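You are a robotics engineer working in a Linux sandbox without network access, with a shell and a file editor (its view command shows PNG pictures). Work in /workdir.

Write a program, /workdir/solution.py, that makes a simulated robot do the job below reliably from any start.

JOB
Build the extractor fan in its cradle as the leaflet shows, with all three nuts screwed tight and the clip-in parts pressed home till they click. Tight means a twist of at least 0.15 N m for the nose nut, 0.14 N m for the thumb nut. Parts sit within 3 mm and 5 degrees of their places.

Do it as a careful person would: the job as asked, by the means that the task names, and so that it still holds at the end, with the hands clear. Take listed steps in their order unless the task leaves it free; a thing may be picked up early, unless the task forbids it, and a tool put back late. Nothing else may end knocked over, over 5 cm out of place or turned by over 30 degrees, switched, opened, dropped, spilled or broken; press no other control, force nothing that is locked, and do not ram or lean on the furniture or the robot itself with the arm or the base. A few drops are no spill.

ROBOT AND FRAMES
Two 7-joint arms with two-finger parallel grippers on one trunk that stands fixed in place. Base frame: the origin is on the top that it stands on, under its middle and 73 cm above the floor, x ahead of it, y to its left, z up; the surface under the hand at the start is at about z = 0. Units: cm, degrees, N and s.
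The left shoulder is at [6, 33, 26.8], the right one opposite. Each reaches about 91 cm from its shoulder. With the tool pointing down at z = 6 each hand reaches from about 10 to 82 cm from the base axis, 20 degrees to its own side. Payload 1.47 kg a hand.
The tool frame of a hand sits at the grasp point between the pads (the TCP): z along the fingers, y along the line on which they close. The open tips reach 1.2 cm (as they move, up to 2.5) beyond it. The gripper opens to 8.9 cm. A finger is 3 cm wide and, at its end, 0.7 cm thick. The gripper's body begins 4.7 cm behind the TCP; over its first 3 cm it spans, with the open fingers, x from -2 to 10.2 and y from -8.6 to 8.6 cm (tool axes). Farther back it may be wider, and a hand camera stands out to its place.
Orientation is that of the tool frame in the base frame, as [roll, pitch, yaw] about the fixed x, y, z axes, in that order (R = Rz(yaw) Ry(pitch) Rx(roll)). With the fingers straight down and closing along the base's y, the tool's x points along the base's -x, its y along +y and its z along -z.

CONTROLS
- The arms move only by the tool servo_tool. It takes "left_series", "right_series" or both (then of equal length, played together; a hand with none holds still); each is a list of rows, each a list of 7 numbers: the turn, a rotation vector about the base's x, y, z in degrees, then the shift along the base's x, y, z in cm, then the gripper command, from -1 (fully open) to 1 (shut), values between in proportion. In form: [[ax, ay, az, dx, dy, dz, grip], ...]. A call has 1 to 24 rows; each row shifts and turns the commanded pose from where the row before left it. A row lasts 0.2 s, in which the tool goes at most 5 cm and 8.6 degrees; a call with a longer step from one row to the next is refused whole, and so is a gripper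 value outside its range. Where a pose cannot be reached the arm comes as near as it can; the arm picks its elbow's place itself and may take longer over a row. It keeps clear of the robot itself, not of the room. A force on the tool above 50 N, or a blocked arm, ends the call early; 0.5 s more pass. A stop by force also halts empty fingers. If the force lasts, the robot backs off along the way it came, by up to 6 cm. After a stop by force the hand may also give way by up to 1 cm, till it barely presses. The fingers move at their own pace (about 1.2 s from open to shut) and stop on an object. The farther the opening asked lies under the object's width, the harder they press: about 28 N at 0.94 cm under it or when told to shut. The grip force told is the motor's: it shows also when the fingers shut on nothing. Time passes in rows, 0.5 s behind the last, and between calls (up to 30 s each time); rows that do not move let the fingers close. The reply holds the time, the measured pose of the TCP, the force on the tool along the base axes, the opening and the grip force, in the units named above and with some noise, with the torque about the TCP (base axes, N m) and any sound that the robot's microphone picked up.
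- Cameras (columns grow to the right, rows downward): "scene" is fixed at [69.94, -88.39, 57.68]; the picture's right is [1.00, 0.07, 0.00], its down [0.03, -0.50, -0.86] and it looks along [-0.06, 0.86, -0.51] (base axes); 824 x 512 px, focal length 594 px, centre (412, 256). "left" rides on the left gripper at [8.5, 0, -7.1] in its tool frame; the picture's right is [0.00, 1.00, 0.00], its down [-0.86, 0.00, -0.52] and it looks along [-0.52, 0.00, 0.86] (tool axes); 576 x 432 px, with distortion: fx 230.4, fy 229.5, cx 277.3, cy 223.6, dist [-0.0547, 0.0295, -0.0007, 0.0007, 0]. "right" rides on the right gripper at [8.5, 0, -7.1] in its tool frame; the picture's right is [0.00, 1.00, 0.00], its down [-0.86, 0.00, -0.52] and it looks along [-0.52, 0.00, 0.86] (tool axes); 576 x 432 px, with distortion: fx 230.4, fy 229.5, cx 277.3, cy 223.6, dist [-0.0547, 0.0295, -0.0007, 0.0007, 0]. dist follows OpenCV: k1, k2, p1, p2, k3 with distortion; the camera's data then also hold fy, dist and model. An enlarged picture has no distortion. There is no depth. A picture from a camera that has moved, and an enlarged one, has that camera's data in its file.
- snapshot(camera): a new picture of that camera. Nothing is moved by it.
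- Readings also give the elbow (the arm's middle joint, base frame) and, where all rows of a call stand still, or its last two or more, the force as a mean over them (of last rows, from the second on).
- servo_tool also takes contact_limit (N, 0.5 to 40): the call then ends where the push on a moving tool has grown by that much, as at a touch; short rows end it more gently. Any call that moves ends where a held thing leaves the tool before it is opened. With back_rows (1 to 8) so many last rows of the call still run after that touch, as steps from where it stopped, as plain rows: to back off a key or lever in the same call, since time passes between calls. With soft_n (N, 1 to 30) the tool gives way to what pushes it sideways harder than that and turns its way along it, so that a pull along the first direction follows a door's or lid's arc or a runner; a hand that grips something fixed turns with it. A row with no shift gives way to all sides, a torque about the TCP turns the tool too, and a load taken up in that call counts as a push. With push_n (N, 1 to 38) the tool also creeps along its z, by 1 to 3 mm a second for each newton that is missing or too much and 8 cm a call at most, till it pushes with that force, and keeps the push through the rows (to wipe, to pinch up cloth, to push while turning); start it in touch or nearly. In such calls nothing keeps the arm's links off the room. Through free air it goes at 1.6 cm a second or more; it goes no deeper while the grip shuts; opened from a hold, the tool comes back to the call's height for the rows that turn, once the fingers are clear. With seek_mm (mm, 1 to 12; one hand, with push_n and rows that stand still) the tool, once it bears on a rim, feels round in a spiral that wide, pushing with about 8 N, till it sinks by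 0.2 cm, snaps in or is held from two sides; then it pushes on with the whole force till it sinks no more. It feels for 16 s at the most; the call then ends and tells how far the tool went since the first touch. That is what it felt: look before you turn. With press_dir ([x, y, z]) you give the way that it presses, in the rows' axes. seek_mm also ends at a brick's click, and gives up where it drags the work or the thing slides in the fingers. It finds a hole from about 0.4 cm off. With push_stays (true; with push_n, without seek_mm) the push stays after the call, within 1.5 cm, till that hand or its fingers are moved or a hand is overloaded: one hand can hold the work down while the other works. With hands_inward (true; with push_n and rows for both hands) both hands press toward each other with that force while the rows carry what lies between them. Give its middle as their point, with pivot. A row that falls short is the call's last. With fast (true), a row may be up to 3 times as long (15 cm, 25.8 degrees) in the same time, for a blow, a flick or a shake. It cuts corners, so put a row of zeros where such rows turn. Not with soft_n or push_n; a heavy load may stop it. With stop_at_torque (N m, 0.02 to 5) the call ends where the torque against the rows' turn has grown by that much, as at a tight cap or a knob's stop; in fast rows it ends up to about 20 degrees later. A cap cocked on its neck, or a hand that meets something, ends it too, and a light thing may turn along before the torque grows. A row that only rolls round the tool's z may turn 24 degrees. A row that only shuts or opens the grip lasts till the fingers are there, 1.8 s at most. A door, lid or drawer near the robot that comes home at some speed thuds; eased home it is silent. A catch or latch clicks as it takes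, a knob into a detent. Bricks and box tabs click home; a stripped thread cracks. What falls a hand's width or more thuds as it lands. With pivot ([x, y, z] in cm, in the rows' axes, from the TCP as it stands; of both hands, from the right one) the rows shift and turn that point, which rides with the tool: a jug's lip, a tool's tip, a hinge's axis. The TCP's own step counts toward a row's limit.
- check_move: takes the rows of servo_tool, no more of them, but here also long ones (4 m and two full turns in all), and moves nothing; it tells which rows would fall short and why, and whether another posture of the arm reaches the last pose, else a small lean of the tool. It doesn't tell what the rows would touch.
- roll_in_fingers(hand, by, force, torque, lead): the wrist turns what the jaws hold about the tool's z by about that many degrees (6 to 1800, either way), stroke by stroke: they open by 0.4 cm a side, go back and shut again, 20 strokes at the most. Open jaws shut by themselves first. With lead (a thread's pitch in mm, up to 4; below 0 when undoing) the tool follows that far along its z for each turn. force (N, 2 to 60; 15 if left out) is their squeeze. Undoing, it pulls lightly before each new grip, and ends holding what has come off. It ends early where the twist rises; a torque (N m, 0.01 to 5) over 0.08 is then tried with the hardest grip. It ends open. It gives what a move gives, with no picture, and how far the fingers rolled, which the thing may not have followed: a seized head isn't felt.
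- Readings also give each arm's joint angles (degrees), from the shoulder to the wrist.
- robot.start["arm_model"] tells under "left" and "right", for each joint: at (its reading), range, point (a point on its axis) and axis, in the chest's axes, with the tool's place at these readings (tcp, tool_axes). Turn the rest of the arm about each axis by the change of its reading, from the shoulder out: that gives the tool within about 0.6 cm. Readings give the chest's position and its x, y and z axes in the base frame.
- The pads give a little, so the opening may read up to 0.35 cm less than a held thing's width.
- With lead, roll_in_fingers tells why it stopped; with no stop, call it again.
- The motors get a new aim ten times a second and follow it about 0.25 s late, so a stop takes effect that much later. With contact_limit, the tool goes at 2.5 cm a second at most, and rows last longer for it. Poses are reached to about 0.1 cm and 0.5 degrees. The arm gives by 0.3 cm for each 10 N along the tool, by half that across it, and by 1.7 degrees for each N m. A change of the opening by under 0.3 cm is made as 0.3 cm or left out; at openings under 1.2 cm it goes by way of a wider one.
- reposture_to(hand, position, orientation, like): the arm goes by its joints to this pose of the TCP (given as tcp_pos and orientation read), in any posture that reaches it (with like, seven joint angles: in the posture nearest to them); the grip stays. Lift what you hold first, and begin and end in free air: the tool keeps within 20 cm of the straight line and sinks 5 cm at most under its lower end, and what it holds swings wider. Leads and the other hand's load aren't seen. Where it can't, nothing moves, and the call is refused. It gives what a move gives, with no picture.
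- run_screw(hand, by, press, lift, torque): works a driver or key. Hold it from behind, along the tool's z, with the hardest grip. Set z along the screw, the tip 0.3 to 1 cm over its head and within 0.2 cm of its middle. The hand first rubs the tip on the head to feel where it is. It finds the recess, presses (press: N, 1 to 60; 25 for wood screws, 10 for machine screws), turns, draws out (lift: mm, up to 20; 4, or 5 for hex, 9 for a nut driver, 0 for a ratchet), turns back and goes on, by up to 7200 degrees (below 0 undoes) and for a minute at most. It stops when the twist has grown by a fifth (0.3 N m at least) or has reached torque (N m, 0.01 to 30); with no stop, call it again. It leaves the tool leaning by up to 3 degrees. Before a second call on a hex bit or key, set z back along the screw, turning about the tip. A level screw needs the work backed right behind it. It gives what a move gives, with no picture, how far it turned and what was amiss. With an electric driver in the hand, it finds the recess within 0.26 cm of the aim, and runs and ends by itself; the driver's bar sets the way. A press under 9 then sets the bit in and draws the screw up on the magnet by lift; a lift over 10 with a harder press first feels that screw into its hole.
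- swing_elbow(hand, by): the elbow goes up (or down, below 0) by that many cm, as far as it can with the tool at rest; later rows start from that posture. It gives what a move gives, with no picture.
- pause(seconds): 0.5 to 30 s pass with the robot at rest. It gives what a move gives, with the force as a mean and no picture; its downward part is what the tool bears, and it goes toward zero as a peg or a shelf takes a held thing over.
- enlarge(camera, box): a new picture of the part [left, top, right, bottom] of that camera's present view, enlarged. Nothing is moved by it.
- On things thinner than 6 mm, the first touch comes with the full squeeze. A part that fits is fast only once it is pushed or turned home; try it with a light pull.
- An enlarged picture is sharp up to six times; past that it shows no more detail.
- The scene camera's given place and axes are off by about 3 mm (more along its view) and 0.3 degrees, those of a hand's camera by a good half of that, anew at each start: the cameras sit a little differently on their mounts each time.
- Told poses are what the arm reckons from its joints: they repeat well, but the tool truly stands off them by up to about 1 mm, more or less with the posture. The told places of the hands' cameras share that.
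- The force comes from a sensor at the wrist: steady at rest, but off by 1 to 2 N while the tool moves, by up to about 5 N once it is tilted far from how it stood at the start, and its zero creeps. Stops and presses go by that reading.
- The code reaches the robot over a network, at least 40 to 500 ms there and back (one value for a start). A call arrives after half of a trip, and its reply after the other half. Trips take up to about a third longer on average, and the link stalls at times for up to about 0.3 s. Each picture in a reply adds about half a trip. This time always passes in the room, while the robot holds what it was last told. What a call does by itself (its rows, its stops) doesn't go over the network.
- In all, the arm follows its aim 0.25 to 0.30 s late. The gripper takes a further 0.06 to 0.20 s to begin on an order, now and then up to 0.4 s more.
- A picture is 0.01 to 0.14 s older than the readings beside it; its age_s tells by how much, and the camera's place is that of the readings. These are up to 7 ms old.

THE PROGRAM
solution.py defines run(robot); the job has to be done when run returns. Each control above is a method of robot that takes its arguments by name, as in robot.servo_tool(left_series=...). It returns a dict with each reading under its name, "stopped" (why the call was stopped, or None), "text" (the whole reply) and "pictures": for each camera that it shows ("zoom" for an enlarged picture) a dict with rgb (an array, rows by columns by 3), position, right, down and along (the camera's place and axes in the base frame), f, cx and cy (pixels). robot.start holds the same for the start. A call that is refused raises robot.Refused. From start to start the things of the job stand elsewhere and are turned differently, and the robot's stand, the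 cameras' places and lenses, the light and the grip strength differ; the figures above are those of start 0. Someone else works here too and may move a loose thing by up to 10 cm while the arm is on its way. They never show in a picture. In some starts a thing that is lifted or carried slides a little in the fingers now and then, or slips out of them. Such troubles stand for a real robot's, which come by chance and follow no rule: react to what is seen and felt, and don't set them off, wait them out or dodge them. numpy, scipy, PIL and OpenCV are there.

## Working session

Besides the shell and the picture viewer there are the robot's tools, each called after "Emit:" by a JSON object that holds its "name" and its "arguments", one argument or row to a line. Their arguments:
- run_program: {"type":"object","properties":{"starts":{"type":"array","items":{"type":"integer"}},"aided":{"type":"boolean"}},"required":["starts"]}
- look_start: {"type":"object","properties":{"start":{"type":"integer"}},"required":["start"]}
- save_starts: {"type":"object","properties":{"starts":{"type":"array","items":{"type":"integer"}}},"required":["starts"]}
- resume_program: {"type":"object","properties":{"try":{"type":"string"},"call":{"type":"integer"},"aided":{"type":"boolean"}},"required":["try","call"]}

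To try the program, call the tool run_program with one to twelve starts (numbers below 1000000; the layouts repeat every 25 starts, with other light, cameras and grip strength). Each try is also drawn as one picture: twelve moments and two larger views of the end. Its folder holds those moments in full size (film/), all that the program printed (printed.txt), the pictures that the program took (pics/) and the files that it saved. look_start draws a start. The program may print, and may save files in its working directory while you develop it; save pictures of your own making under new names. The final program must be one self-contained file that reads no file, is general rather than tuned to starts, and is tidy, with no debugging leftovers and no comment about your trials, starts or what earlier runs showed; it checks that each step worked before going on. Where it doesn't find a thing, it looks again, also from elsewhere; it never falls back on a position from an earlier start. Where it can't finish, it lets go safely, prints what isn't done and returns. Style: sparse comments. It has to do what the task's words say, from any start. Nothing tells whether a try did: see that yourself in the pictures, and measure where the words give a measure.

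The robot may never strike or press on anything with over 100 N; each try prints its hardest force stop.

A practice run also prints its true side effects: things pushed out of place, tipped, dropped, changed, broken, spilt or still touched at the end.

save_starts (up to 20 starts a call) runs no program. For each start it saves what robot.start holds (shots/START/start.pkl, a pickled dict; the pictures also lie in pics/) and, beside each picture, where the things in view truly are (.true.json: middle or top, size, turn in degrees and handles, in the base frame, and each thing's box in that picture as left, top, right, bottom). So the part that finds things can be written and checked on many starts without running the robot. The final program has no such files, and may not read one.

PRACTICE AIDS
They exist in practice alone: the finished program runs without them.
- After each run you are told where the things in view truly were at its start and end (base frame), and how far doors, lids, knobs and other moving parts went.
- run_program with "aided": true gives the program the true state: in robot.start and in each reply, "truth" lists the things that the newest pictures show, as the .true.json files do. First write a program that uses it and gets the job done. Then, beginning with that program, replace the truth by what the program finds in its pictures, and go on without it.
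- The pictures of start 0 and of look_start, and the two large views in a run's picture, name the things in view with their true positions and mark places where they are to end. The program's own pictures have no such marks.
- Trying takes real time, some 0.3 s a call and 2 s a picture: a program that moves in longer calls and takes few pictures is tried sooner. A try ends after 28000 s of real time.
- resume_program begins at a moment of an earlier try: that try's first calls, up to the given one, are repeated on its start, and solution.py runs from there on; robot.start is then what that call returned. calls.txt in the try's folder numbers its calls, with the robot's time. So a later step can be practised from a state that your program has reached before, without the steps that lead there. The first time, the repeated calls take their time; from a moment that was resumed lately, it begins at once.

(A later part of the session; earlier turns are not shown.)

```bash
cd /workdir && cat src/a_geo.py src/b_parts.py
```

```text
"""Builds the extractor fan with two arms, from pictures of the hand cameras and by touch. Units: cm, degrees, N."""
from contextlib import suppress
from functools import lru_cache
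from itertools import chain, islice, product

import cv2
import numpy as np
from numpy.lib.stride_tricks import sliding_window_view
from scipy.linalg import block_diag
from scipy.spatial.transform import Rotation

X, Y, Z = EYE = np.eye(3)
DOWN = np.diag([-1.0, 1.0, -1.0])
CORNERS = np.array(list(product((-1, 1), repeat=3)), float)


# ---------------------------------------------------------------- geometry

def turn(axis, degrees):
    return Rotation.from_rotvec(np.radians(degrees) * np.asarray(axis, float)).as_matrix()


def turn_between(a, b):
    """Rotation vector, in radians, that takes orientation a to b."""
    return Rotation.from_matrix(b @ a.T).as_rotvec()


def length(v):
    return np.linalg.norm(v, axis=-1)


def unit(v):
    return v / np.maximum(length(v), 1e-9)[..., None]


def angle(a, b):
    return float(np.degrees(np.arccos(np.clip(unit(a) @ unit(b), -1, 1))))


def wrap(a, period=360.0):
    return (a + period / 2) % period - period / 2


class Pose:
    def __init__(self, p=(0, 0, 0), R=EYE):
        self.p, self.R = np.array(p, float), np.array(R, float)

    def __call__(self, points):
        return np.asarray(points, float) @ self.R.T + self.p

    def __mul__(self, other):
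        return Pose(self(other.p), self.R @ other.R)

    def local(self, points):
        return (np.asarray(points, float) - self.p) @ self.R

    def inv(self):
        return Pose(-self.p @ self.R, self.R.T)

    def shifted(self, by):
        return Pose(self.p + by, self.R)

    def nudged(self, step):
        return Pose(self.p + step[:3], Rotation.from_rotvec(step[3:]).as_matrix() @ self.R)

    def step_to(self, other):
        return np.r_[other.p - self.p, turn_between(self.R, other.R)]

    @property
    def yaw(self):
        return float(np.degrees(np.arctan2(self.R[1, 0] - self.R[0, 1], self.R[0, 0] + self.R[1, 1])))

    @property
    def tilt(self):
        return angle(self.R[:, 2], Z)


class Blocks:
    """Oriented boxes that stand in for a body when clearance or line of sight is checked."""

    def __init__(self, mid=(), half=(), axes=None):
        self.mid, self.half = np.reshape(mid, (-1, 3)), np.reshape(half, (-1, 3))
        self.axes = np.tile(EYE, (len(self.mid), 1, 1)) if axes is None else np.reshape(axes, (-1, 3, 3))

    @staticmethod
    def spanning(*spans):
        """Each span is (x0, x1, y0, y1, z0, z1)."""
        ends = np.reshape(spans, (-1, 3, 2)).astype(float)
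        return Blocks(ends.mean(2), np.ptp(ends, axis=2) / 2)

    @staticmethod
    def disc(r, z0, z1):
        return Blocks.spanning((-r, r, -0.41 * r, 0.41 * r, z0, z1)).around(0, 45, 90, 135)

    def around(self, *yaws):
        return sum((self.at(Pose(R=turn(Z, yaw))) for yaw in yaws), Blocks())

    def __add__(self, other):
        return Blocks(np.r_[self.mid, other.mid], np.r_[self.half, other.half], np.r_[self.axes, other.axes])

    def __getitem__(self, index):
        return Blocks(self.mid[index], self.half[index], self.axes[index])

    def at(self, pose):
        return Blocks(pose(self.mid), self.half, self.axes @ pose.R.T)

    def grown(self, by):
        return Blocks(self.mid, self.half + by, self.axes)

    @property
    def corners(self):
        return (self.mid[:, None] + (CORNERS * self.half[:, None]) @ self.axes).reshape(-1, 3)

    def distance(self, points):
        """From each point to each box."""
        local = np.einsum('bij,...bj->...bi', self.axes, points[..., None, :] - self.mid)
        return length(np.maximum(np.abs(local) - self.half, 0))

    def clearance(self, other, most=2.0):
        """The least gap between the two sets, by separating axes."""
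        i, j = np.nonzero(other.distance(self.mid) - length(self.half)[:, None] < most)
        if not len(i):
            return most
        a, b = self[i], other[j]
        crossed = np.cross(a.axes[:, :, None], b.axes[:, None]).reshape(-1, 9, 3) + 1e-7
        ways = unit(np.concatenate([a.axes, b.axes, crossed], 1))
        spread = sum(np.abs(ways @ s.axes.transpose(0, 2, 1)) @ s.half[..., None] for s in (a, b))
        return min(most, (np.abs(ways @ (a.mid - b.mid)[..., None]) - spread).max(1).min())

    def hide(self, eye, points):
        hidden = np.zeros(points.shape[:-1], bool)
        for mid, half, axes in zip(self.mid, self.half, self.axes):
            start, way = axes @ (eye - mid), (points - eye) @ axes.T + 1e-9
            a, b = (-half - start) / way, (half - start) / way
            hidden |= np.maximum(np.minimum(a, b).max(-1), 0) < np.minimum(np.maximum(a, b).min(-1), 1)
        return hidden


def box(hx, hy, z0, z1, x=0.0, y=0.0, cut=False, bevel=0.0, corner=0.0, edges=True):
    return dict(round=False, half=np.array([hx, hy, (z1 - z0) / 2]), mid=np.array([x, y, (z0 + z1) / 2]),
                cut=cut, bevel=bevel, corner=max(corner, bevel), edges=edges)


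def rod(r, z0, z1, x=0.0, y=0.0, **more):
    return dict(box(r, r, z0, z1, x, y, **more), round=True)


class Shape:
    """Boxes and upright cylinders, added or cut in turn, with sample points along the resulting edges."""
    RAY = 0.06 * np.arange(1, 19) ** 1.7

    def __init__(self, *solids, wires=(), step=0.15):
        self.solids = solids
        edges = [self._edges(s, step) for s in solids if s['edges']]
        edges += [((w[1:] + w[:-1]) / 2, unit(w[1:] - w[:-1]), 0 * w[1:], 0 * w[1:, 0], np.zeros(len(w) - 1, bool))
                  for w in wires]
        self.point, self.along, self.out, self.radius, self.smooth = (np.concatenate(a) for a in zip(*edges))

    def inside(self, points):
        result = np.zeros(points.shape[:-1], bool)
        for s in self.solids:
            d = np.abs(points - s['mid'])
            hit = d[..., 2] < s['half'][2]
            if s['round']:
                hit &= d[..., 0] ** 2 + d[..., 1] ** 2 < s['half'][0] ** 2
            else:
                hit &= (d[..., 0] < s['half'][0]) & (d[..., 1] < s['half'][1])
            result = result & ~hit if s['cut'] else result | hit
        return result

    def _edges(self, s, step):
        half, rows, sides = s['half'], [], []

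        def spread(h, spare):
            h = max(h - spare, 0.01)
            n = max(2, int(round(2 * h / step)))
            return (np.arange(n) + 0.5) * 2 * h / n - h
        if s['round']:
            n = max(12, int(2 * np.pi * half[0] / step))
            for a in np.arange(n) * 2 * np.pi / n:
                e = np.array([np.cos(a), np.sin(a), 0])
                rows += [(e * half[0] + k * half[2] * Z, np.cross(Z, e), e, Z) for k in (-1, 1)]
            if not s['cut'] and half[2] > step:
                sides = [z for z in spread(half[2], s['bevel']) if not self.inside(s['mid'] + [half[0] + 0.03, 0, z])]
        else:
            for i, j, k in product(range(3), (-1, 1), (-1, 1)):
                t, a, b = np.roll(EYE, -i, 0)
                rows += [(t * u + (a * j + b * k) * half, t, a, b)
                         for u in spread(half[i], s['corner' if i < 2 else 'bevel'])]
        p, t, a, b = (np.array(v) for v in zip(*rows))
        p = p + s['mid']
        quads = np.stack([a + b, a - b, b - a, -a - b], 1)
        filled = self.inside(p[:, None] + 0.02 * quads)
        keep = filled.sum(1) == 1
        out, t = -unit((quads * filled[..., None]).sum(1))[keep], t[keep]
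        r = np.where(t[:, 2] > 0.5, s['corner'], s['bevel'])
        p = p[keep] - out * r[:, None] * 2 ** 0.5
        if sides:
            c = np.repeat(s['mid'] + np.outer(sides, Z), 2, 0)
            p, t, r = np.r_[p, c], np.r_[t, np.tile(Z, (len(c), 1))], np.r_[r, np.full(len(c), half[0])]
            out = np.r_[out, np.tile([X, -X], (len(sides), 1))]
        return p, t, out, r, np.arange(len(p)) >= keep.sum()

    def underside(self, pose):
        """The lowest point across each edge."""
        return pose(self.point) - np.outer(self.radius * length(self.along @ pose.R[:2].T), Z)

    def seen_from(self, eye):
        """The edge points in view, their normals across the line of sight, and the edges' directions."""
        normal = unit(np.cross(self.along, self.point - eye))
        lean = (normal * self.out).sum(1)
        normal *= np.where(lean < 0, -1, 1)[:, None]
        outline = self.smooth | (np.abs(lean) > 0.707)
        point = self.point + self.radius[:, None] * np.where(outline[:, None], normal, self.out)
        lift = np.where(self.smooth[:, None], normal, self.out) * (0.02 + 0.42 * self.radius * ~self.smooth)[:, None]
        sight = unit(eye - point)
        hidden = self.inside((point + lift)[:, None] + sight[:, None] * self.RAY[:, None]).any(1)
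        vague = (np.abs((sight * self.along).sum(1)) > 0.95) | (~outline & (self.radius > 0.16))
        shown = ~hidden & ~vague
        return point[shown], normal[shown], self.along[shown]


# ---------------------------------------------------------------- the kit, as the leaflet shows it

UPRIGHT, ON_SIDE, ON_END, UPTURNED = EYE, turn(X, 90), turn(Y, 90), turn(X, 180)


class Kind:
    """A part's model. Its origin is the middle of its underside.

    spin: the turn about z that leaves it alike (0: round). handles: (span, axes that the jaws may close along).
    tips: how high over its underside the fingertips are when it is fitted. rests: how it may lie, likeliest first.
    """

    def __init__(self, name, tone, shape, body, spin, tips=0.0, handles=None, rests=(UPRIGHT, ON_SIDE, UPTURNED)):
        self.name, self.tone, self.shape, self.body = name, tone, shape, body
        self.spin, self.tips, self.rests = spin, tips, rests
        self.round = spin not in (90, 180, 360)
        self.handles = [(Blocks.spanning(s), axes) for s, axes in handles] if handles else [(body[:1], (0, 1, 2))]
        self.core = np.concatenate([handle.mid + 0.55 * handle.half * CORNERS for handle, _ in self.handles])
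        self.middle = np.average(body.mid, 0, body.half.prod(1))
        self.radius = length(body.corners - self.middle).max()


def centred(kind, middle, R):
    return Pose(middle - R @ kind.middle, R)


def flipped(kind, pose):
    return centred(kind, pose(kind.middle), pose.R @ turn(Y, 180))


def span(hx, hy, z0, z1, x=0.0, y=0.0):
    return x - hx, x + hx, y - hy, y + hy, z0, z1


def blade(k):
    u, r = np.linspace(-1, 1, 8), np.linspace(1.9, 4.6, 8)
    for u, r in ((u, 4.6 + 0 * u), (0 * r - 1, r), (0 * r + 1, r)):
        a = np.radians(k * 360 / 7 + 17.5 * u - 1.75 * (4.6 - r))
        yield np.c_[r * np.cos(a), r * np.sin(a), 0.85 + 0.63 * u]


def nut(name, tone, r, top):
    shape = Shape(rod(r, 0, 1.55, bevel=0.12), rod(0.6 * r, 1.55, top, edges=False), rod(0.3, 0, 1, cut=True))
    return Kind(name, tone, shape, Blocks.disc(r, 0, top), 0, 0.3, [(span(r, r, 0, 1.55), (0, 1))])


def module(name, tone, hx, hy, top):
    return Kind(name, tone, Shape(box(hx, hy, 0, top, bevel=0.08)), Blocks.spanning(span(hx, hy, 0, top)), 180, 1.05,
                rests=(ON_SIDE, UPRIGHT, ON_END))


STUDS = [(-6.95, 6.95), (6.95, -6.95)]
NOTCHES = [-5.0, -2.5, 0.0, 2.5, 5.0]
BOARD = -10.59
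PLATE_HEIGHT, MAT_HEIGHT = 7.1, 1.2
PITCH, TIGHT = 0.1, 0.25

HOUSING = Kind('housing', 'white', Shape(
    box(10.5, 8, -0.3, 0, x=-2.5, edges=False), rod(5.3, -5.8, 0, edges=False), rod(5, -5.8, 0, cut=True),
    box(1.95, 7.6, 0, 1, x=BOARD, bevel=0.03), box(0.86, 1.56, 0.2, 1, BOARD, -4.6, cut=True),
    box(0.66, 1.86, 0.2, 1, BOARD, 4.4, cut=True), rod(0.95, 0.2, 1, BOARD, cut=True),
    box(2.21, 2.21, -5.5, -3.8, bevel=0.03), box(1.85, 1.85, -5.2, -3.8, cut=True),
    *[rod(0.21, 0, 5.43, x, y, bevel=0.05) for x, y in STUDS], step=0.3,
    wires=[np.linspace([x, -7.4, 0], [x, 7.4, 0], 30) for x in (-13, 8)]
    + [np.linspace([-12.4, y, 0], [7.4, y, 0], 40) for y in (-7.97, 7.97)]),
    Blocks.spanning((5, 8, -8, 8, -0.3, 0), (-13, -8, -8, 8, -0.3, 0), span(1.95, 7.6, 0, 1, BOARD),
                    *[span(0.21, 0.21, 0, 5.43, x, y) for x, y in STUDS])
    + Blocks.spanning((5, 8, -8, 8, -0.3, 0)).around(90, 180, 270)
    + Blocks.spanning((5, 5.9, -2.4, 2.4, -5.8, 0)).around(*range(0, 360, 45)), 360, rests=(UPRIGHT,))
CRADLE = Blocks.spanning((-13.9, 9, 6.5, 9.1, -5.9, -0.3), (-13.9, 9, 8.1, 9.1, -5.9, 0.05),
                         (-13.9, 9, -9.1, -6.5, -5.9, -0.3), (-13.9, 9, -9.1, -8.1, -5.9, 0.05))
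FINISHED_FAN = Blocks.spanning((-13, 8, -8, 8, 0, 5.3), *[span(1, 1, 0, 6.3, x, y) for x, y in STUDS])
MAT = Kind('mat', 'mat', Shape(box(15.8, 42.5, -1.2, 0), step=0.8), Blocks.spanning(span(15.8, 42.5, -1.2, 0)), 180)
MAT_UNDER_HOUSING = Pose([-2, 0, MAT_HEIGHT - PLATE_HEIGHT])
ARM_BASES = Blocks.spanning(span(9, 9, 0, 38, 6, 33), span(9, 9, 0, 38, 6, -33))

MOTOR = Kind('motor', 'dark orange', Shape(
    box(1.78, 1.78, 0, 2.8, bevel=0.05), rod(1.55, 2.8, 2.87, bevel=0.03), rod(0.62, 2.87, 3.7, bevel=0.05),
    rod(0.29, 3.7, 7.4, bevel=0.05)),
    Blocks.spanning(span(1.8, 1.8, 0, 2.8), span(0.6, 0.6, 2.8, 3.7), span(0.3, 0.3, 3.7, 7.4)), 90, 1.7,
    [(span(1.8, 1.8, 0, 2.8), (0, 1))], rests=(UPRIGHT, ON_SIDE))
HOOD = Kind('hood', 'dark', Shape(
    box(2.19, 2.19, 0, 2, bevel=0.05), box(1.85, 1.85, 0, 1.6, cut=True), rod(0.8, 1.6, 2, cut=True)),
    Blocks.spanning(span(2.2, 2.2, 0, 2)), 90, 0.4)
IMPELLER = Kind('impeller', 'orange', Shape(
    rod(1.61, 0, 2.8, bevel=0.05), rod(0.33, 0, 2.8, cut=True), wires=[w for k in range(7) for w in blade(k)]),
    Blocks.disc(1.6, 0, 2.8) + Blocks.disc(4.6, 0.1, 1.55), 360 / 7, 1.8,
    [(span(1.65, 1.65, 1.55, 2.8), (0, 1))], rests=(UPRIGHT,))
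NOSE_NUT = nut('nose nut', 'dark', 1.37, 1.9)
THUMB_NUT = nut('thumb nut', 'chrome', 1.02, 1.8)
TIMER = module('timer module', 'blue', 1.8, 0.6, 2.5)
TERMINAL = module('terminal block', 'green', 1.5, 0.8, 2.2)
CAPACITOR = Kind('capacitor', 'yellow', Shape(rod(0.905, 0.12, 2.4), rod(0.785, 0, 2.52)),
                 Blocks.disc(0.9, 0, 2.5), 0, 1.05, [(span(0.9, 0.9, 0, 2.5), (0, 1, 2))], rests=(ON_SIDE, UPRIGHT))
COVER = Kind('wiring cover', 'white', Shape(
    box(2.34, 8, 0, 3.6, bevel=0.03, corner=0.3), box(2, 7.65, 0, 3, cut=True), rod(0.52, 3, 3.6, cut=True), step=0.3),
    Blocks.spanning(span(2.35, 8, 0, 3.6)), 180, 1.2, [(span(2.35, 2, 0, 3.6, y=y), (0, 2)) for y in (0, -5.7, 5.7)],
    rests=(UPRIGHT, ON_END, UPTURNED, ON_SIDE))
FRAME = Kind('front frame', 'white', Shape(
    box(8.02, 8.02, 0, 4.4, bevel=0.03, corner=0.5), box(6.2, 5.8, 0, 4.4, cut=True),
    *[box(0.49, 6.55, 3.7, 4.4, x, cut=True) for x in NOTCHES], *[rod(0.29, 0, 4.4, x, y, cut=True) for x, y in STUDS],
    step=0.3),
    Blocks.spanning(span(0.9, 8, 0, 4.4, x=7.1), span(8, 1.1, 0, 4.4, y=6.9)).around(0, 180), 180, 1.6,
    [(span(0.9, 2, 0, 4.4, x=s * 7.1), (0,)) for s in (-1, 1)] + [(span(2, 1.1, 0, 4.4, y=s * 6.9), (1,)) for s in (-1, 1)],
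    rests=(UPRIGHT, ON_SIDE, ON_END))
LENS = Kind('pilot lens', 'red', Shape(rod(0.8, 0.45, 1.36), rod(0.51, 1.36, 1.65), rod(0.47, 0, 0.45), step=0.12),
            Blocks.disc(0.8, 0.45, 1.65) + Blocks.spanning(span(0.45, 0.45, 0, 0.45)), 0, 0.6,
            [(span(0.8, 0.8, 0.45, 1.4), (0, 1))])
SLAT = Kind('slat', 'white', Shape(box(0.45, 6.49, 0, 1.59, bevel=0.05), step=0.3),
            Blocks.spanning(span(0.45, 6.5, 0, 1.6)), 180, 0.9,
            [(span(0.45, 2, 0, 1.6, y=y), (0, 2)) for y in (0, -4.5, 4.5)], rests=(UPRIGHT, ON_END, ON_SIDE))
KIT = [FRAME, COVER, *[SLAT] * 5, IMPELLER, HOOD, NOSE_NUT, MOTOR, THUMB_NUT, THUMB_NUT, TERMINAL, CAPACITOR, TIMER, LENS]
MARKED, LONG, SQUAT = (TIMER, TERMINAL, CAPACITOR), (SLAT, COVER), (NOSE_NUT, THUMB_NUT, LENS)
LARGE = (FRAME, *LONG)


class Seat:
    """A part's place in the frame of its base. It meets the base at the height entry over that, and is free at clear."""

    def __init__(self, kind, fix, at, entry, clear=None, yaw=0, base=HOUSING):
        self.kind, self.fix, self.base = kind, fix, base
        self.pose, self.entry, self.clear = Pose(at, turn(Z, yaw)), entry, clear or entry


SEATS = [
    Seat(MOTOR, 'set', (0, 0, -5.2), 1.4, 5.2),
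    Seat(HOOD, 'click', (0, 0, -3.8), 1.4, 6.0),
    Seat(IMPELLER, 'set', (0, 0, -1.6), 3.8),
    Seat(NOSE_NUT, 'screw', (0, 0, 1.2), 1.0),
    Seat(TIMER, 'click', (BOARD, 4.4, 0.2), 0.8, yaw=90),
    Seat(CAPACITOR, 'click', (BOARD, 0, 0.2), 0.8),
    Seat(TERMINAL, 'click', (BOARD, -4.6, 0.2), 0.8, yaw=90),
    Seat(COVER, 'click', (BOARD, 0, 0), 1.0, 2.8),
    Seat(FRAME, 'set', (0, 0, 0), 5.4),
    *[Seat(THUMB_NUT, 'screw', (x, y, 4.4), 1.15) for x, y in STUDS],
    Seat(LENS, 'click', (0, 0, 3.15), 0.45, base=COVER),
    *[Seat(SLAT, 'click', (x, 0, 3.7), 0.7, base=FRAME) for x in NOTCHES],
]
```

```bash
cd /workdir && cat src/c_vision.py src/d_bench.py
```

```text
# ---------------------------------------------------------------- vision

# Ranges of (blueness, greenness, brightness) against the mat's colour in the same picture.
TONES = {
    'white': ((-0.58, -0.22), (-0.1, 0.1), (0.35, 9)),
    'dark': ((-0.58, -0.2), (-0.1, 0.1), (-9, 0.35)),
    'chrome': ((-0.72, -0.2), (-0.1, 0.12), (-0.2, 9)),
    'orange': ((-9, -1.05), (-0.2, 0.27), (-0.6, 9)),
    'yellow': ((-9, -1.0), (0.27, 9), (-9, 9)),
    'red': ((-9, -0.6), (-9, -0.2), (-9, 9)),
    'green': ((-0.7, 9), (0.25, 9), (-9, 9)),
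    'blue': ((0.17, 9), (-0.3, 0.08), (-9, 9)),
    'grey': ((-0.63, -0.25), (-0.1, 0.1), (-0.3, 9)),
}


def hues(rgb):
    r, g, b = np.moveaxis(np.log(rgb + 8), -1, 0)
    return np.stack([b - r, g - (r + b) / 2, (r + g + b) / 3], -1)


class View:
    """A picture, with the place of its camera and the blocks of the hand that stand in it."""

    def __init__(self, picture, hand=Blocks()):
        self.image = picture['rgb'].astype(np.float32)
        self.size = np.array(self.image.shape[1::-1])
        axes = np.array([picture[k] for k in ('right', 'down', 'along')], float).T
        self.cam = Pose(picture['position'], Rotation.from_matrix(axes).as_matrix())
        self.f = np.array([picture['f'], picture.get('fy') or picture['f']])
        self.centre = np.array([picture['cx'], picture['cy']]) - 0.5
        self.dist = picture.get('dist')
        self.hand = hand
        self.mat = np.array([0.45, 0.0, 4.5])
        pixels = hues(self.image[::6, ::6]).reshape(-1, 3)
        self.white = np.percentile(pixels[:, 2], 85)
        for _ in range(3):
            alike = (np.abs(pixels - self.mat) < [0.17, 0.1, 1.0]).all(1)
            if alike.mean() > 0.03:
                self.mat = np.median(pixels[alike], 0)

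    def project(self, points):
        q = self.cam.local(points)
        xy = q[..., :2] / np.maximum(q[..., 2:], 0.5)
        if self.dist is not None:
            k1, k2, p1, p2, _ = self.dist
            x, y = xy[..., 0], xy[..., 1]
            r2 = x * x + y * y
            g = 1 + k1 * r2 + k2 * r2 * r2
            xy = np.stack([x * g + 2 * p1 * x * y + p2 * (r2 + 2 * x * x),
                           y * g + 2 * p2 * x * y + p1 * (r2 + 2 * y * y)], -1)
        return xy * self.f + self.centre

    def pixel(self, point):
        return self.cam.local(point)[2] / self.f[0]

    def shows(self, points, others=Blocks()):
        uv = self.project(points)
        return ((uv > 4) & (uv < self.size - 5)).all(-1) & ~(self.hand + others).hide(self.cam.p, points)

    def colours(self, points):
        uv = np.atleast_3d(self.project(points).astype(np.float32).T).T
        return cv2.remap(self.image, uv, None, cv2.INTER_LINEAR, borderMode=cv2.BORDER_REPLICATE).reshape(points.shape)

    def tone(self, names, points):
        """From 0 to 1: how well the picture's colour at these points fits one of the tones."""
        hue = hues(self.colours(points))
        if names == 'dull':
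            return np.clip(2 * (self.white - hue[..., 2]), 0, 1)
        ranges = [np.transpose(TONES[name]) + self.mat for name in names.split()]
        depth = [(np.minimum(hue - low, high - hue) / [0.12, 0.08, 0.2]).min(-1) for low, high in ranges]
        return np.clip(np.max(depth, 0) + 0.5, 0, 1)

    def unexplained(self, points, known):
        """Which points of a map fall on picture that neither the hand nor a known thing covers."""
        mask = np.ones(self.image.shape[:2], np.uint8)
        for corners in (self.hand + known).grown(0.1).corners.reshape(-1, 8, 3):
            if self.cam.local(corners)[:, 2].min() > 1:
                cv2.fillConvexPoly(mask, cv2.convexHull(np.round(self.project(corners)).astype(np.int32)), 0)
        return cv2.remap(mask, self.project(points).astype(np.float32), None, cv2.INTER_NEAREST) > 0

    def near_edge(self, points):
        """From 0 to 1: how near to an edge in the picture these points fall."""
        plain = cv2.Canny(cv2.GaussianBlur(self.image, (0, 0), 1).astype(np.uint8), 20, 40, L2gradient=True) == 0
        distance = cv2.distanceTransform(plain.astype(np.uint8), cv2.DIST_L2, 3) * self.pixel(points.mean((0, 1, 2)))
        uv = self.project(points).astype(np.float32).reshape(len(points), -1, 2)
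        return np.exp(-(cv2.remap(distance / 0.6, uv, None, cv2.INTER_LINEAR, borderValue=1) ** 2)).reshape(points.shape[:3])

    def profiles(self, shape, pose, reach, others):
        """Edge points in view, their normals, and the picture's contrast at distances s along those."""
        point, normal, along = shape.seen_from(pose.local(self.cam.p))
        shown = self.shows(pose(point), others)
        P, N, T = pose(point[shown]), normal[shown] @ pose.R.T, along[shown] @ pose.R.T
        if len(P) < 4:
            return P[:0], N[:0], np.arange(5.0), np.zeros((0, 5)), 1.0
        pixel = self.pixel(P.mean(0))
        ds = max(0.6 * pixel, reach / 10)
        n = max(4, int(np.ceil(reach / ds))) + 2
        line = P[:, None] + N[:, None] * (np.arange(-n, n + 1) * ds)[:, None]
        colour = sum(self.colours(line + T[:, None] * k * pixel) for k in (-1.5, 0, 1.5)) / 3
        slope = length(colour[:, 3:] + colour[:, 2:-1] - colour[:, 1:-2] - colour[:, :-3])
        return P, N, (np.arange(2 * n - 2) - n + 1.5) * ds, slope / (colour.mean((1, 2))[:, None] + 25), pixel

    def edges(self, shape, pose, reach, others):
        """Edge points in view, their normals, how far along those the picture shows the edge, weight and match."""
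        P, N, s, slope, pixel = self.profiles(shape, pose, reach, others)
        inner = slope[:, 1:-1]
        peak = (inner >= slope[:, 2:]) & (inner > slope[:, :-2])
        k = (np.minimum(inner, 0.5 + 0.1 * inner) * np.exp(-(s[1:-1] / s[-1]) ** 2) * peak).argmax(1)
        a, b, c = (slope[np.arange(len(P)), k + i] for i in range(3))
        offset = s[k + 1] + (s[1] - s[0]) * np.clip(0.5 * (a - c) / np.minimum(a - 2 * b + c, -1e-6), -0.5, 0.5)
        clear = np.clip((b - 0.04) / 0.15, 0, 1) * peak.any(1)
        weight = clear / (1 + (offset / (0.4 * reach + 0.5 * pixel)) ** 2) ** 2 / (0.04 + pixel) ** 2
        return P, N, offset, weight, clear * np.exp(-0.5 * (offset / (0.03 + 0.5 * pixel + 0.15 * reach)) ** 2)


def belief(shift, tilt, R=EYE, lever=0 * Z):
    """Information matrix for a pose that is known to these spreads (cm, degrees) along the axes R, at the lever's end."""
    axes = np.kron(np.eye(2), R.T) @ np.block([[EYE, np.cross(EYE, lever).T], [0 * EYE, EYE]])
    return axes.T @ np.diag(np.r_[np.ones(3) * shift, np.radians(np.ones(3) * tilt)] ** -2.0) @ axes


def slide(shape, pose, views, reach, others=Blocks(), plane=EYE[:2]):
    """Tries all shifts within reach in a plane and takes the one that puts the most contrast under the edges."""
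    steps = np.array([(a, b) for a, b in product(range(-10, 11), repeat=2) if a * a + b * b <= 104])
    shifts, votes = steps @ plane * reach / 10, 0
    for view in views:
        _, N, s, slope, _ = view.profiles(shape, pose, reach, others)
        k = np.clip(np.round((N @ shifts.T - s[0]) / (s[1] - s[0])), 0, len(s) - 1).astype(int)
        votes = votes + np.take_along_axis(np.tanh(slope / 0.4), k, 1).sum(0)
    return pose.shifted(shifts[np.argmax(votes * (1 - 0.005 * length(steps)))])


def fit(shape, pose, views, reaches, prior, others=Blocks(), anchor=None):
    """Draws a shape's edges onto the edges in the pictures. Gives the pose and the share of its edges that match."""
    anchor = anchor or pose
    for reach in reaches:
        H, g, match = prior.copy(), prior @ pose.step_to(anchor), []
        for view in views:
            P, N, offset, weight, matching = view.edges(shape, pose, reach, others)
            J = np.c_[N, np.cross(P - pose.p, N)]
            # Blur and glare make a thing look a little larger or smaller; that must not pass for distance.
            swell = weight @ J / (weight.sum() + (0.01 + 0.5 * view.pixel(pose.p)) ** -2)
            H, g, match = H + ((J - swell).T * weight) @ J, g + ((J - swell).T * weight) @ offset, match + list(matching)
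        pose = pose.nudged(np.linalg.solve(H, g))
    return pose, sum(match) / (len(match) + 5)


def best(fits):
    return max(fits, key=lambda f: f[1], default=(None, 0))


def sweep(kind, rest, views, middle, known):
    """Tries all places near a point, at all turns and leans, for the part's upper edges. Gives the best poses."""
    n, room, found = int(2 * kind.radius) + 2, np.array([22, 22, 9]), []
    grid = middle + np.stack(np.meshgrid(*[np.arange(-k, k + 1) / 2 for k in room + n], indexing='ij'), -1)
    edges = np.prod([view.near_edge(grid) for view in views], 0) * ~known.grown(0.2).hide(1e5 * Z, grid)
    windows = sliding_window_view(edges.astype(np.float32), 2 * room + 1)
    points = (kind.shape.point - kind.middle) @ rest.T
    points = points[points[:, 2] > points[:, 2].max() - 0.1]
    for yaw, a, b in product(range(0, 180, 8), range(-40, 41, 8), range(-40, 41, 8)):
        if a * a + b * b <= 1800:
            R = turn(X, a) @ turn(Y, b) @ turn(Z, yaw)
            score = windows[tuple(np.round(2 * points[::len(points) // 50] @ R.T).astype(int).T + n)].mean(0)
            place = middle + (np.unravel_index(score.argmax(), score.shape) - room) / 2
            found.append((centred(kind, place, R @ rest), score.max()))
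    return [pose for pose, _ in sorted(found, key=lambda f: -f[1])[:20]]


def fit_camera(pose, views, others):
    """From views of the housing with the hand turned different ways: its pose, and how the camera sits askew."""
    told, skew = [view.cam for view in views], np.zeros(6)
    level = Pose([*pose.p[:2], PLATE_HEIGHT], turn(Z, pose.yaw))
    prior = block_diag(belief([1, 1, 0.01], [0.3, 0.3, 5]), belief(0.2, 0.2))
    pose = slide(HOUSING.shape, level, views, 1.2, others)
    for reach in (0.6, 0.6, 0.5, 0.4, 0.3, 0.3, 0.2, 0.12, 0.08, 0.08):
        H, g = prior.copy(), prior @ np.r_[pose.step_to(level), -skew]
        for view in views:
            P, N, offset, weight, _ = view.edges(HOUSING.shape, pose, reach, others)
            J = np.c_[N, np.cross(P - pose.p, N), -N @ view.cam.R, -np.cross(P - view.cam.p, N) @ view.cam.R]
            H, g = H + (J.T * weight) @ J, g + (J.T * weight) @ offset
        step = np.linalg.solve(H, g)
        pose, skew = pose.nudged(step[:6]), skew + step[6:]
        for view, cam in zip(views, told):
            view.cam = cam * Pose().nudged(skew)
    return pose, Pose().nudged(skew)


def marked_end(kind, pose, view, others):
    """1 where the screws, or the capacitor's print, show the pose's z to be the top, -1 the other way, 0 unseen."""
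    hx, hy, hz = kind.handles[0][0].half[0]
    if kind is CAPACITOR:
        a, z = np.meshgrid(np.radians(np.arange(0, 360, 3)), np.arange(-0.6, 0.61, 0.03))
        out = np.stack([np.cos(a), np.sin(a), 0 * a], -1)
        points = pose(hx * out + (hz + z)[..., None] * Z)
        seen = view.shows(points, others) & (((out @ pose.R.T) * unit(view.cam.p - points)).sum(-1) > 0.35)
        red = view.colours(points)[..., 0]
        ink = seen.all(0) & (red < 0.75 * np.percentile(red, 75, axis=0))
        offset = z[ink].mean() if ink.sum() > 15 else 0
        return int(np.sign(offset)) if abs(offset) > 0.1 else 0
    for end in (1, -1):
        face = pose(np.stack(np.broadcast_arrays(np.linspace(-0.85, 0.85, 41)[:, None] * hx,
                                                 np.linspace(-0.5, 0.5, 9) * hy, hz + end * hz), -1))
        if angle(view.cam.p - face[20, 4], end * pose.R[:, 2]) < 68 and view.shows(face, others).mean() > 0.8:
            blueness = hues(view.colours(face))[..., 0]
            screws = (blueness < np.percentile(blueness, 70) - 0.35).mean()
            return end if screws > 0.1 else -end if screws < 0.03 else 0
    return 0


# ---------------------------------------------------------------- what lies where

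class Thing:
    def __init__(self, kind):
        self.kind, self.pose, self.last_seen = kind, None, None
        self.loose, self.top_known, self.views = kind in KIT, False, []
        self.least_score = 0.62 if kind in LARGE else 0.47
        self.score, self.vain_finds = 0, []

    @property
    def body(self):
        return self.kind.body.at(self.pose)

    @property
    def middle(self):
        return self.pose(self.kind.middle)

    @property
    def flat(self):
        up = np.abs(self.pose.R[2])
        return up.max() > 0.997 or self.kind.round and up[2] < 0.07

    @property
    def enough(self):
        """The score from which a find needs no further look."""
        return 0.62 if self.last_seen is None and self.kind not in LARGE else 0.72

    def forget(self):
        self.last_seen = self.middle if self.pose else self.last_seen
        self.pose, self.top_known, self.views, self.score = None, False, [], 0


def nearest(views, point):
    return sorted((view for view in views if view.shows(point)), key=lambda view: length(view.cam.p - point))[:3]


class Bench:
    CELL = 0.25
    MAP = np.stack(np.meshgrid(np.arange(16, 80, CELL), np.arange(-64, 50, CELL), 0.0, indexing='ij'), -1)[:, :, 0]

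    def __init__(self):
        self.housing, self.mat = Thing(HOUSING), Thing(MAT)
        self.things = [Thing(kind) for kind in KIT]
        self.clutter = Blocks()

    def bodies(self, *without):
        known = [t.body for t in [self.housing] + self.things if t.pose and t not in without]
        return sum(known, CRADLE.at(self.housing.pose) if self.housing.pose else Blocks())

    def base(self, seat):
        return next((t for t in self.things if t.kind is seat.base), self.housing)

    def around(self, thing, pose):
        others = self.bodies(thing)
        return others[others.distance(pose(thing.kind.middle)) < thing.kind.radius + 12]

    def obstacles(self, *without):
        table = Blocks.spanning((-50, 150, -150, 150, -50, self.mat.pose.p[2] - MAT_HEIGHT))
        return self.bodies(*without) + self.clutter + self.mat.body + table + ARM_BASES

    def off_mat(self, points):
        """How far points lie beyond the mat's edges, along its x and y; below 0 within."""
        return np.abs(self.mat.pose.local(points))[..., :2] - MAT.body.half[0, :2]

    def ground(self, points, margin=0.0):
        return self.mat.pose.p[2] - MAT_HEIGHT * (self.off_mat(points).max(-1) > margin)

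    def lowered(self, kind, pose):
        points = kind.shape.underside(pose)
        return pose.shifted((self.ground(points) - points[:, 2]).max() * Z)

    def levelled(self, kind, pose, lean=20):
        """The nearest pose that lies flat on the mat or the table, if this one nearly does."""
        up, middle = pose.R[2], pose(kind.middle)
        face = np.round(up / np.abs(up).max() * 0.51) if kind.spin or abs(up[2]) > 0.7 else unit(up * [1, 1, 0])
        flat = centred(kind, middle, turn(unit(np.cross(pose.R @ face, Z)), angle(up, face)) @ pose.R)
        drop = self.ground(middle, 0.3) - kind.shape.underside(flat)[:, 2].min()
        return flat.shifted(drop * Z) if abs(drop) < 0.6 and angle(up, face) < lean else None

    def refit(self, thing, pose, views, reaches=(0.5, 0.3, 0.2, 0.12, 0.08)):
        """Fits a loose thing, as lying flat where the pictures allow that."""
        kind, others, lying = thing.kind, self.around(thing, pose), belief([1, 1, 0.03], [0.1, 0.1, 20])
        if kind in LONG and abs(pose.R[2, 1]) < 0.5:
            pose, _ = best(fit(kind.shape, pose.shifted(k * pose.R[:, 1]), views, (0.5, 0.3, 0.15), lying, others)
                           for k in (0, -0.9, 0.9, -1.8, 1.8))
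        free, match = fit(kind.shape, pose, views, reaches, belief([1, 1, 0.3], [10, 10, 20]), others)
        flat, flat_match = best(fit(kind.shape, flat, views, reaches, lying, others)
                                for flat in (self.levelled(kind, pose), self.levelled(kind, free)) if flat)
        if flat:
            propped = (np.abs(self.off_mat(flat(kind.middle)).max()) < kind.radius
                       or kind.body.at(flat).clearance(others) < 0.1)
            if flat_match > (0.92 if propped else 0.75) * match:
                return flat, flat_match
        return free, match

    def tone_map(self, tone, views, height, known):
        points = self.MAP + np.asarray(height)[..., None] * Z
        total, count = np.zeros((2,) + points.shape[:2], np.float32)
        for view in views:
            seen = view.unexplained(points, known)
            if seen.any():
                part = np.ix_(seen.any(1), seen.any(0))
                total[part] += view.tone(tone, points[part]) * seen[part]
                count += seen
        return (total + 0.003) / (count + 0.01)

    def outlines(self, tones, body, yaws, margin=3):
        """How well the body's outline from above, at the best of these turns, fits a patch at each place of the map."""
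        n = int(length(body.corners[:, :2]).max() / self.CELL) + margin + 2
        grid = np.stack(np.meshgrid(*[np.arange(-n, n + 1) * self.CELL] * 2, -20.0, indexing='ij'), -1)[:, :, 0]
        scores = []
        for yaw in yaws:
            inside = body.around(yaw).hide(1e5 * Z, grid).astype(np.float32)
            ring = cv2.dilate(inside, np.ones((2 * margin + 1,) * 2)) - inside
            scores.append(cv2.filter2D(tones, -1, inside / inside.sum() - ring / ring.sum()))
        return np.max(scores, 0), yaws[np.argmax(scores, 0)]

    def candidates(self, kind, tone, rest, views, known, floor, most):
        """Places and turns at which the kind, lying so on the floor, fits a patch of the tone."""
        body = kind.body.at(centred(kind, 0 * Z, rest))
        rise = -body.corners[:, 2].min()
        level = floor + rise + (body[:1].corners[:, 2].max() if kind.radius > 6.2 else 0.3 * min(rise, 1.5))
        tones = self.tone_map(tone, views, level, known) * (floor > -1)
        period = (kind.spin or 1) if abs(rest[2, 2]) > 0.5 else 180 if kind in MARKED + LONG else 360
        yaws = np.arange(0, period, np.clip(40 / kind.radius, 5, 22.5))
        score, yaw = self.outlines(tones, body, yaws)
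        for _ in range(most):
            i = np.unravel_index(score.argmax(), score.shape)
            if score[i] < 0.15:
                return
            yield self.MAP[i] + (floor + rise + 0 * score)[i] * Z, yaw[i], yaws
            score[length(self.MAP - self.MAP[i]) < min(kind.radius, 2.5)] = 0

    def find_clutter(self, views):
        """The leaflet, a board that leans back from the front of its foot, and the cloth beside it."""
        table, known = self.mat.pose.p[2] - MAT_HEIGHT, self.bodies()
        near = self.mat.pose.local(self.MAP)[..., 0] < -MAT.body.half[0, 0] - 0.5
        foot = Blocks.spanning((-6, 0, -21, 21, 0, 1))
        score, yaw = self.outlines(self.tone_map('grey', views, table, known) * near, foot, np.arange(-16, 17.0), 4)
        i = np.unravel_index(score.argmax(), score.shape)
        board = Blocks.spanning((-1, 0, -21.3, 21.3, 0, 30.3), (-10, 0, -21.3, 21.3, 0, 20))
        self.clutter = board.at(Pose(self.MAP[i] + table * Z, turn(Z, yaw[i])) * Pose([-0.3, 0, 0.4], turn(Y, -30)))
        cloth = ((self.tone_map('yellow', views, table + 1, known) > 0.45) & near).astype(np.uint8)
        for operation, size in ((cv2.MORPH_CLOSE, 3), (cv2.MORPH_OPEN, 13)):
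            cloth = cv2.morphologyEx(cloth, operation, np.ones((size, size)))
        x, y, _ = self.MAP[cloth > 0].T
        for row in np.unique(x // 2):
            band = y[x // 2 == row]
            self.clutter += Blocks.spanning((2 * row, 2 * row + 2, band.min(), band.max(), table, table + 4.5))

    def find_housing(self, views):
        results = []
        for middle, yaw, _ in self.candidates(HOUSING, 'white', UPRIGHT, views, Blocks(), PLATE_HEIGHT - 5.8, 4):
            for back in (0, 180):
                pose = slide(HOUSING.shape, centred(HOUSING, middle, turn(Z, yaw + back)), views, 2.5)
                results.append(fit(HOUSING.shape, pose, views, (0.8, 0.6, 0.4, 0.3), belief([2, 2, 0.05], [0.3, 0.3, 5])))
        return best(results)

    def guesses(self, kind, rest, middle, yaw, yaws):
        """Poses to start a fit from: flat, and leaning where the mat's edge is near or the fan lies under it."""
        if kind.radius > 8 or kind is SLAT:
            yaws = [yaw, yaw + 90][:1 + (kind is FRAME)]
        poses = [centred(kind, middle, turn(Z, a) @ rest) for a in yaws]
        beyond = self.off_mat(middle)
        if middle[2] > PLATE_HEIGHT:
            poses += [centred(kind, middle, turn(Z, a) @ turn(axis, lean) @ rest)
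                      for a, axis, lean in product(yaws, (X, Y), (25, -25))]
        elif -1 < beyond.max() < kind.radius:
            side = beyond.argmax()
            out = self.mat.pose.R[:, side] * np.sign(self.mat.pose.local(middle)[side])
            for pose in list(poses):
                own = [way for way in np.r_[pose.R.T, -pose.R.T] if 0.6 < way @ out < 0.97 and 0 < kind.spin]
                poses += [self.lowered(kind, centred(kind, middle, turn(np.cross(Z, way), lean) @ pose.R))
                          for way in [out] + own for lean in ((12,) if kind.spin % 90 or kind.radius > 6 else (15, 30, 45))]
        return poses

    def propped(self, kind, pose):
        """The pose with one side or another raised, as on a neighbour."""
        return [self.lowered(kind, centred(kind, pose(kind.middle), turn(unit(np.cross(Z, way)), lean) @ pose.R))
                for way in np.r_[pose.R.T, -pose.R.T] if abs(way[2]) < 0.7 for lean in (12, 24, 36, 50)]

    def likeliest(self, thing, poses, views, reach):
        kind, others = thing.kind, self.around(thing, poses[0])
        poses = [slide(kind.shape, pose, views, reach, others) for pose in poses]
        for reaches, keep in (((0.4, 0.3), 6), ((0.3, 0.2), 2)):
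            fits = [fit(kind.shape, pose, views, reaches, belief([1, 1, 0.2], [5, 5, 15]), others) for pose in poses]
            poses = [pose for pose, _ in sorted(fits, key=lambda f: -f[1])[:keep]]
        return best(self.refit(thing, pose, views, (0.3, 0.2, 0.15, 0.1)) for pose in poses)

    def least_match(self, thing, pose, views):
        """The match in the worst of these pictures, which may disagree by a few millimetres."""
        shape, others, prior = thing.kind.shape, self.around(thing, pose), belief([0.1, 0.1, 0.01], 0.1)
        return min((fit(shape, slide(shape, pose, [view], 0.45, others), [view], (0.15, 0.08), prior, others)[1]
                    for view in views), default=0)

    def credible(self, thing, pose, views):
        """From 0 to 1: whether the thing shows its own colour at this pose, and stands clear of the others."""
        kind, board, points = thing.kind, self.clutter[:2], pose(thing.kind.core)
        others, solid = self.around(thing, pose) + board, self.bodies(thing, *[t for t in self.things if t.kind is IMPELLER])
        tone = kind.tone + ' chrome' * (kind in (MOTOR, *LARGE))
        if kind in LONG and abs(pose.R[2, 1]) > 0.7:
            tone += ' dark'
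        tones = np.concatenate([view.tone(tone, points)[view.shows(points, others)] for view in views] + [[0]])
        clear = (board if kind in (HOOD, COVER, *MARKED) else solid + board).distance(points).min() > 0
        like_cloth = tone == 'yellow' and self.clutter.distance(points).min(initial=9) < 1.5
        return min(1, 0.25 + 1.3 * tones.mean()) * clear * (1 - 0.25 * like_cloth)

    def sightings(self, thing, views, on_fan):
        """Where the thing may lie: (rest, middle, likeliest yaw, all yaws)."""
        kind, tone = thing.kind, thing.kind.tone
        floors, known = [self.ground(self.MAP)], self.bodies(thing) + self.clutter[:1]
        if on_fan:
            over = (np.abs(self.housing.pose.local(self.MAP)[..., :2] + [2.5, 0]) < [13, 11]).all(-1)
            tall = any(t.kind in (COVER, FRAME) and not t.loose for t in self.things)
            floors = [np.where(over, PLATE_HEIGHT + rise, -9) for rise in (4.3, 0.1)[not tall:]]
            known = sum((t.body for t in self.things if t.pose and t.kind is kind), Blocks())
            tone = 'dull' if kind is THUMB_NUT else tone
        for floor, rest in product(floors, kind.rests):
            yield from ((rest, *place) for place in self.candidates(kind, tone, rest, views, known, floor, 3))

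    def trials(self, thing, views, on_fan):
        """Sets of poses to fit from, each with its rest and how far off it may be."""
        kind, middles = thing.kind, [self.housing.pose([-2.5, 0, 2])] * on_fan
        for rest, middle, yaw, yaws in () if on_fan and kind in LARGE else self.sightings(thing, views, on_fan):
            middles.append(middle)
            yield self.guesses(kind, rest, middle, yaw, yaws), rest, min(kind.radius / 2, 2)
        for seat in SEATS if on_fan else ():
            if seat.kind is kind and not self.base(seat).loose:
                yield [self.base(seat).pose * seat.pose.shifted(rise * Z) for rise in (0, 0.5, 1)], UPRIGHT, 0.6
        if kind in LARGE and thing.last_seen is not None and middles and (near := nearest(views, middles[0])):
            for rest in kind.rests[:1 + (kind in LONG)]:
                yield sweep(kind, rest, near, middles[0] + 2.5 * Z, self.bodies(thing)), rest, 0.6

    def search(self, thing, views, on_fan=False):
        """The pose in which the pictures show this thing best, with a score from 0 to 1."""
        kind, results = thing.kind, []
        for poses, rest, reach in self.trials(thing, views, on_fan):
            near = nearest(views, poses[0](kind.middle))
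            pose, match = self.likeliest(thing, poses, near, reach)
            if 0.25 < match < 0.6 and kind not in LARGE and thing.last_seen is not None and not on_fan:
                pose, match = best([(pose, match), self.likeliest(thing, self.propped(kind, pose), near, reach)])
            while 0.4 < match < 0.78:
                shaken = [centred(kind, pose(kind.middle), turn(axis, 12) @ pose.R) for axis in np.r_[EYE, -EYE]]
                other, better = self.likeliest(thing, shaken, near, 0.6)
                if better < match + 0.02:
                    break
                pose, match = other, better
            score = max(match, self.least_match(thing, pose, near)) * self.credible(thing, pose, near)
            if kind in LARGE:
                shown = [view.shows(pose(kind.core), self.around(thing, pose)).mean() for view in near]
                score *= min(1, 1.5 * max(shown, default=0))
            if rest is not kind.rests[0] and kind is not SLAT:
                score *= 0.88 if thing.last_seen is None else 0.95
            in_vain = sum(length(pose(kind.middle) - middle) < 0.7 for middle in thing.vain_finds)
            results.append((pose, score - max(score - thing.least_score, 0) * (1 - 0.65 ** in_vain)))
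            note('   ', kind.name, round(match, 2), round(results[-1][1], 2), show(pose), level=2)  # dev
            if results[-1][1] > 0.8:
                break
        return best(results)
```

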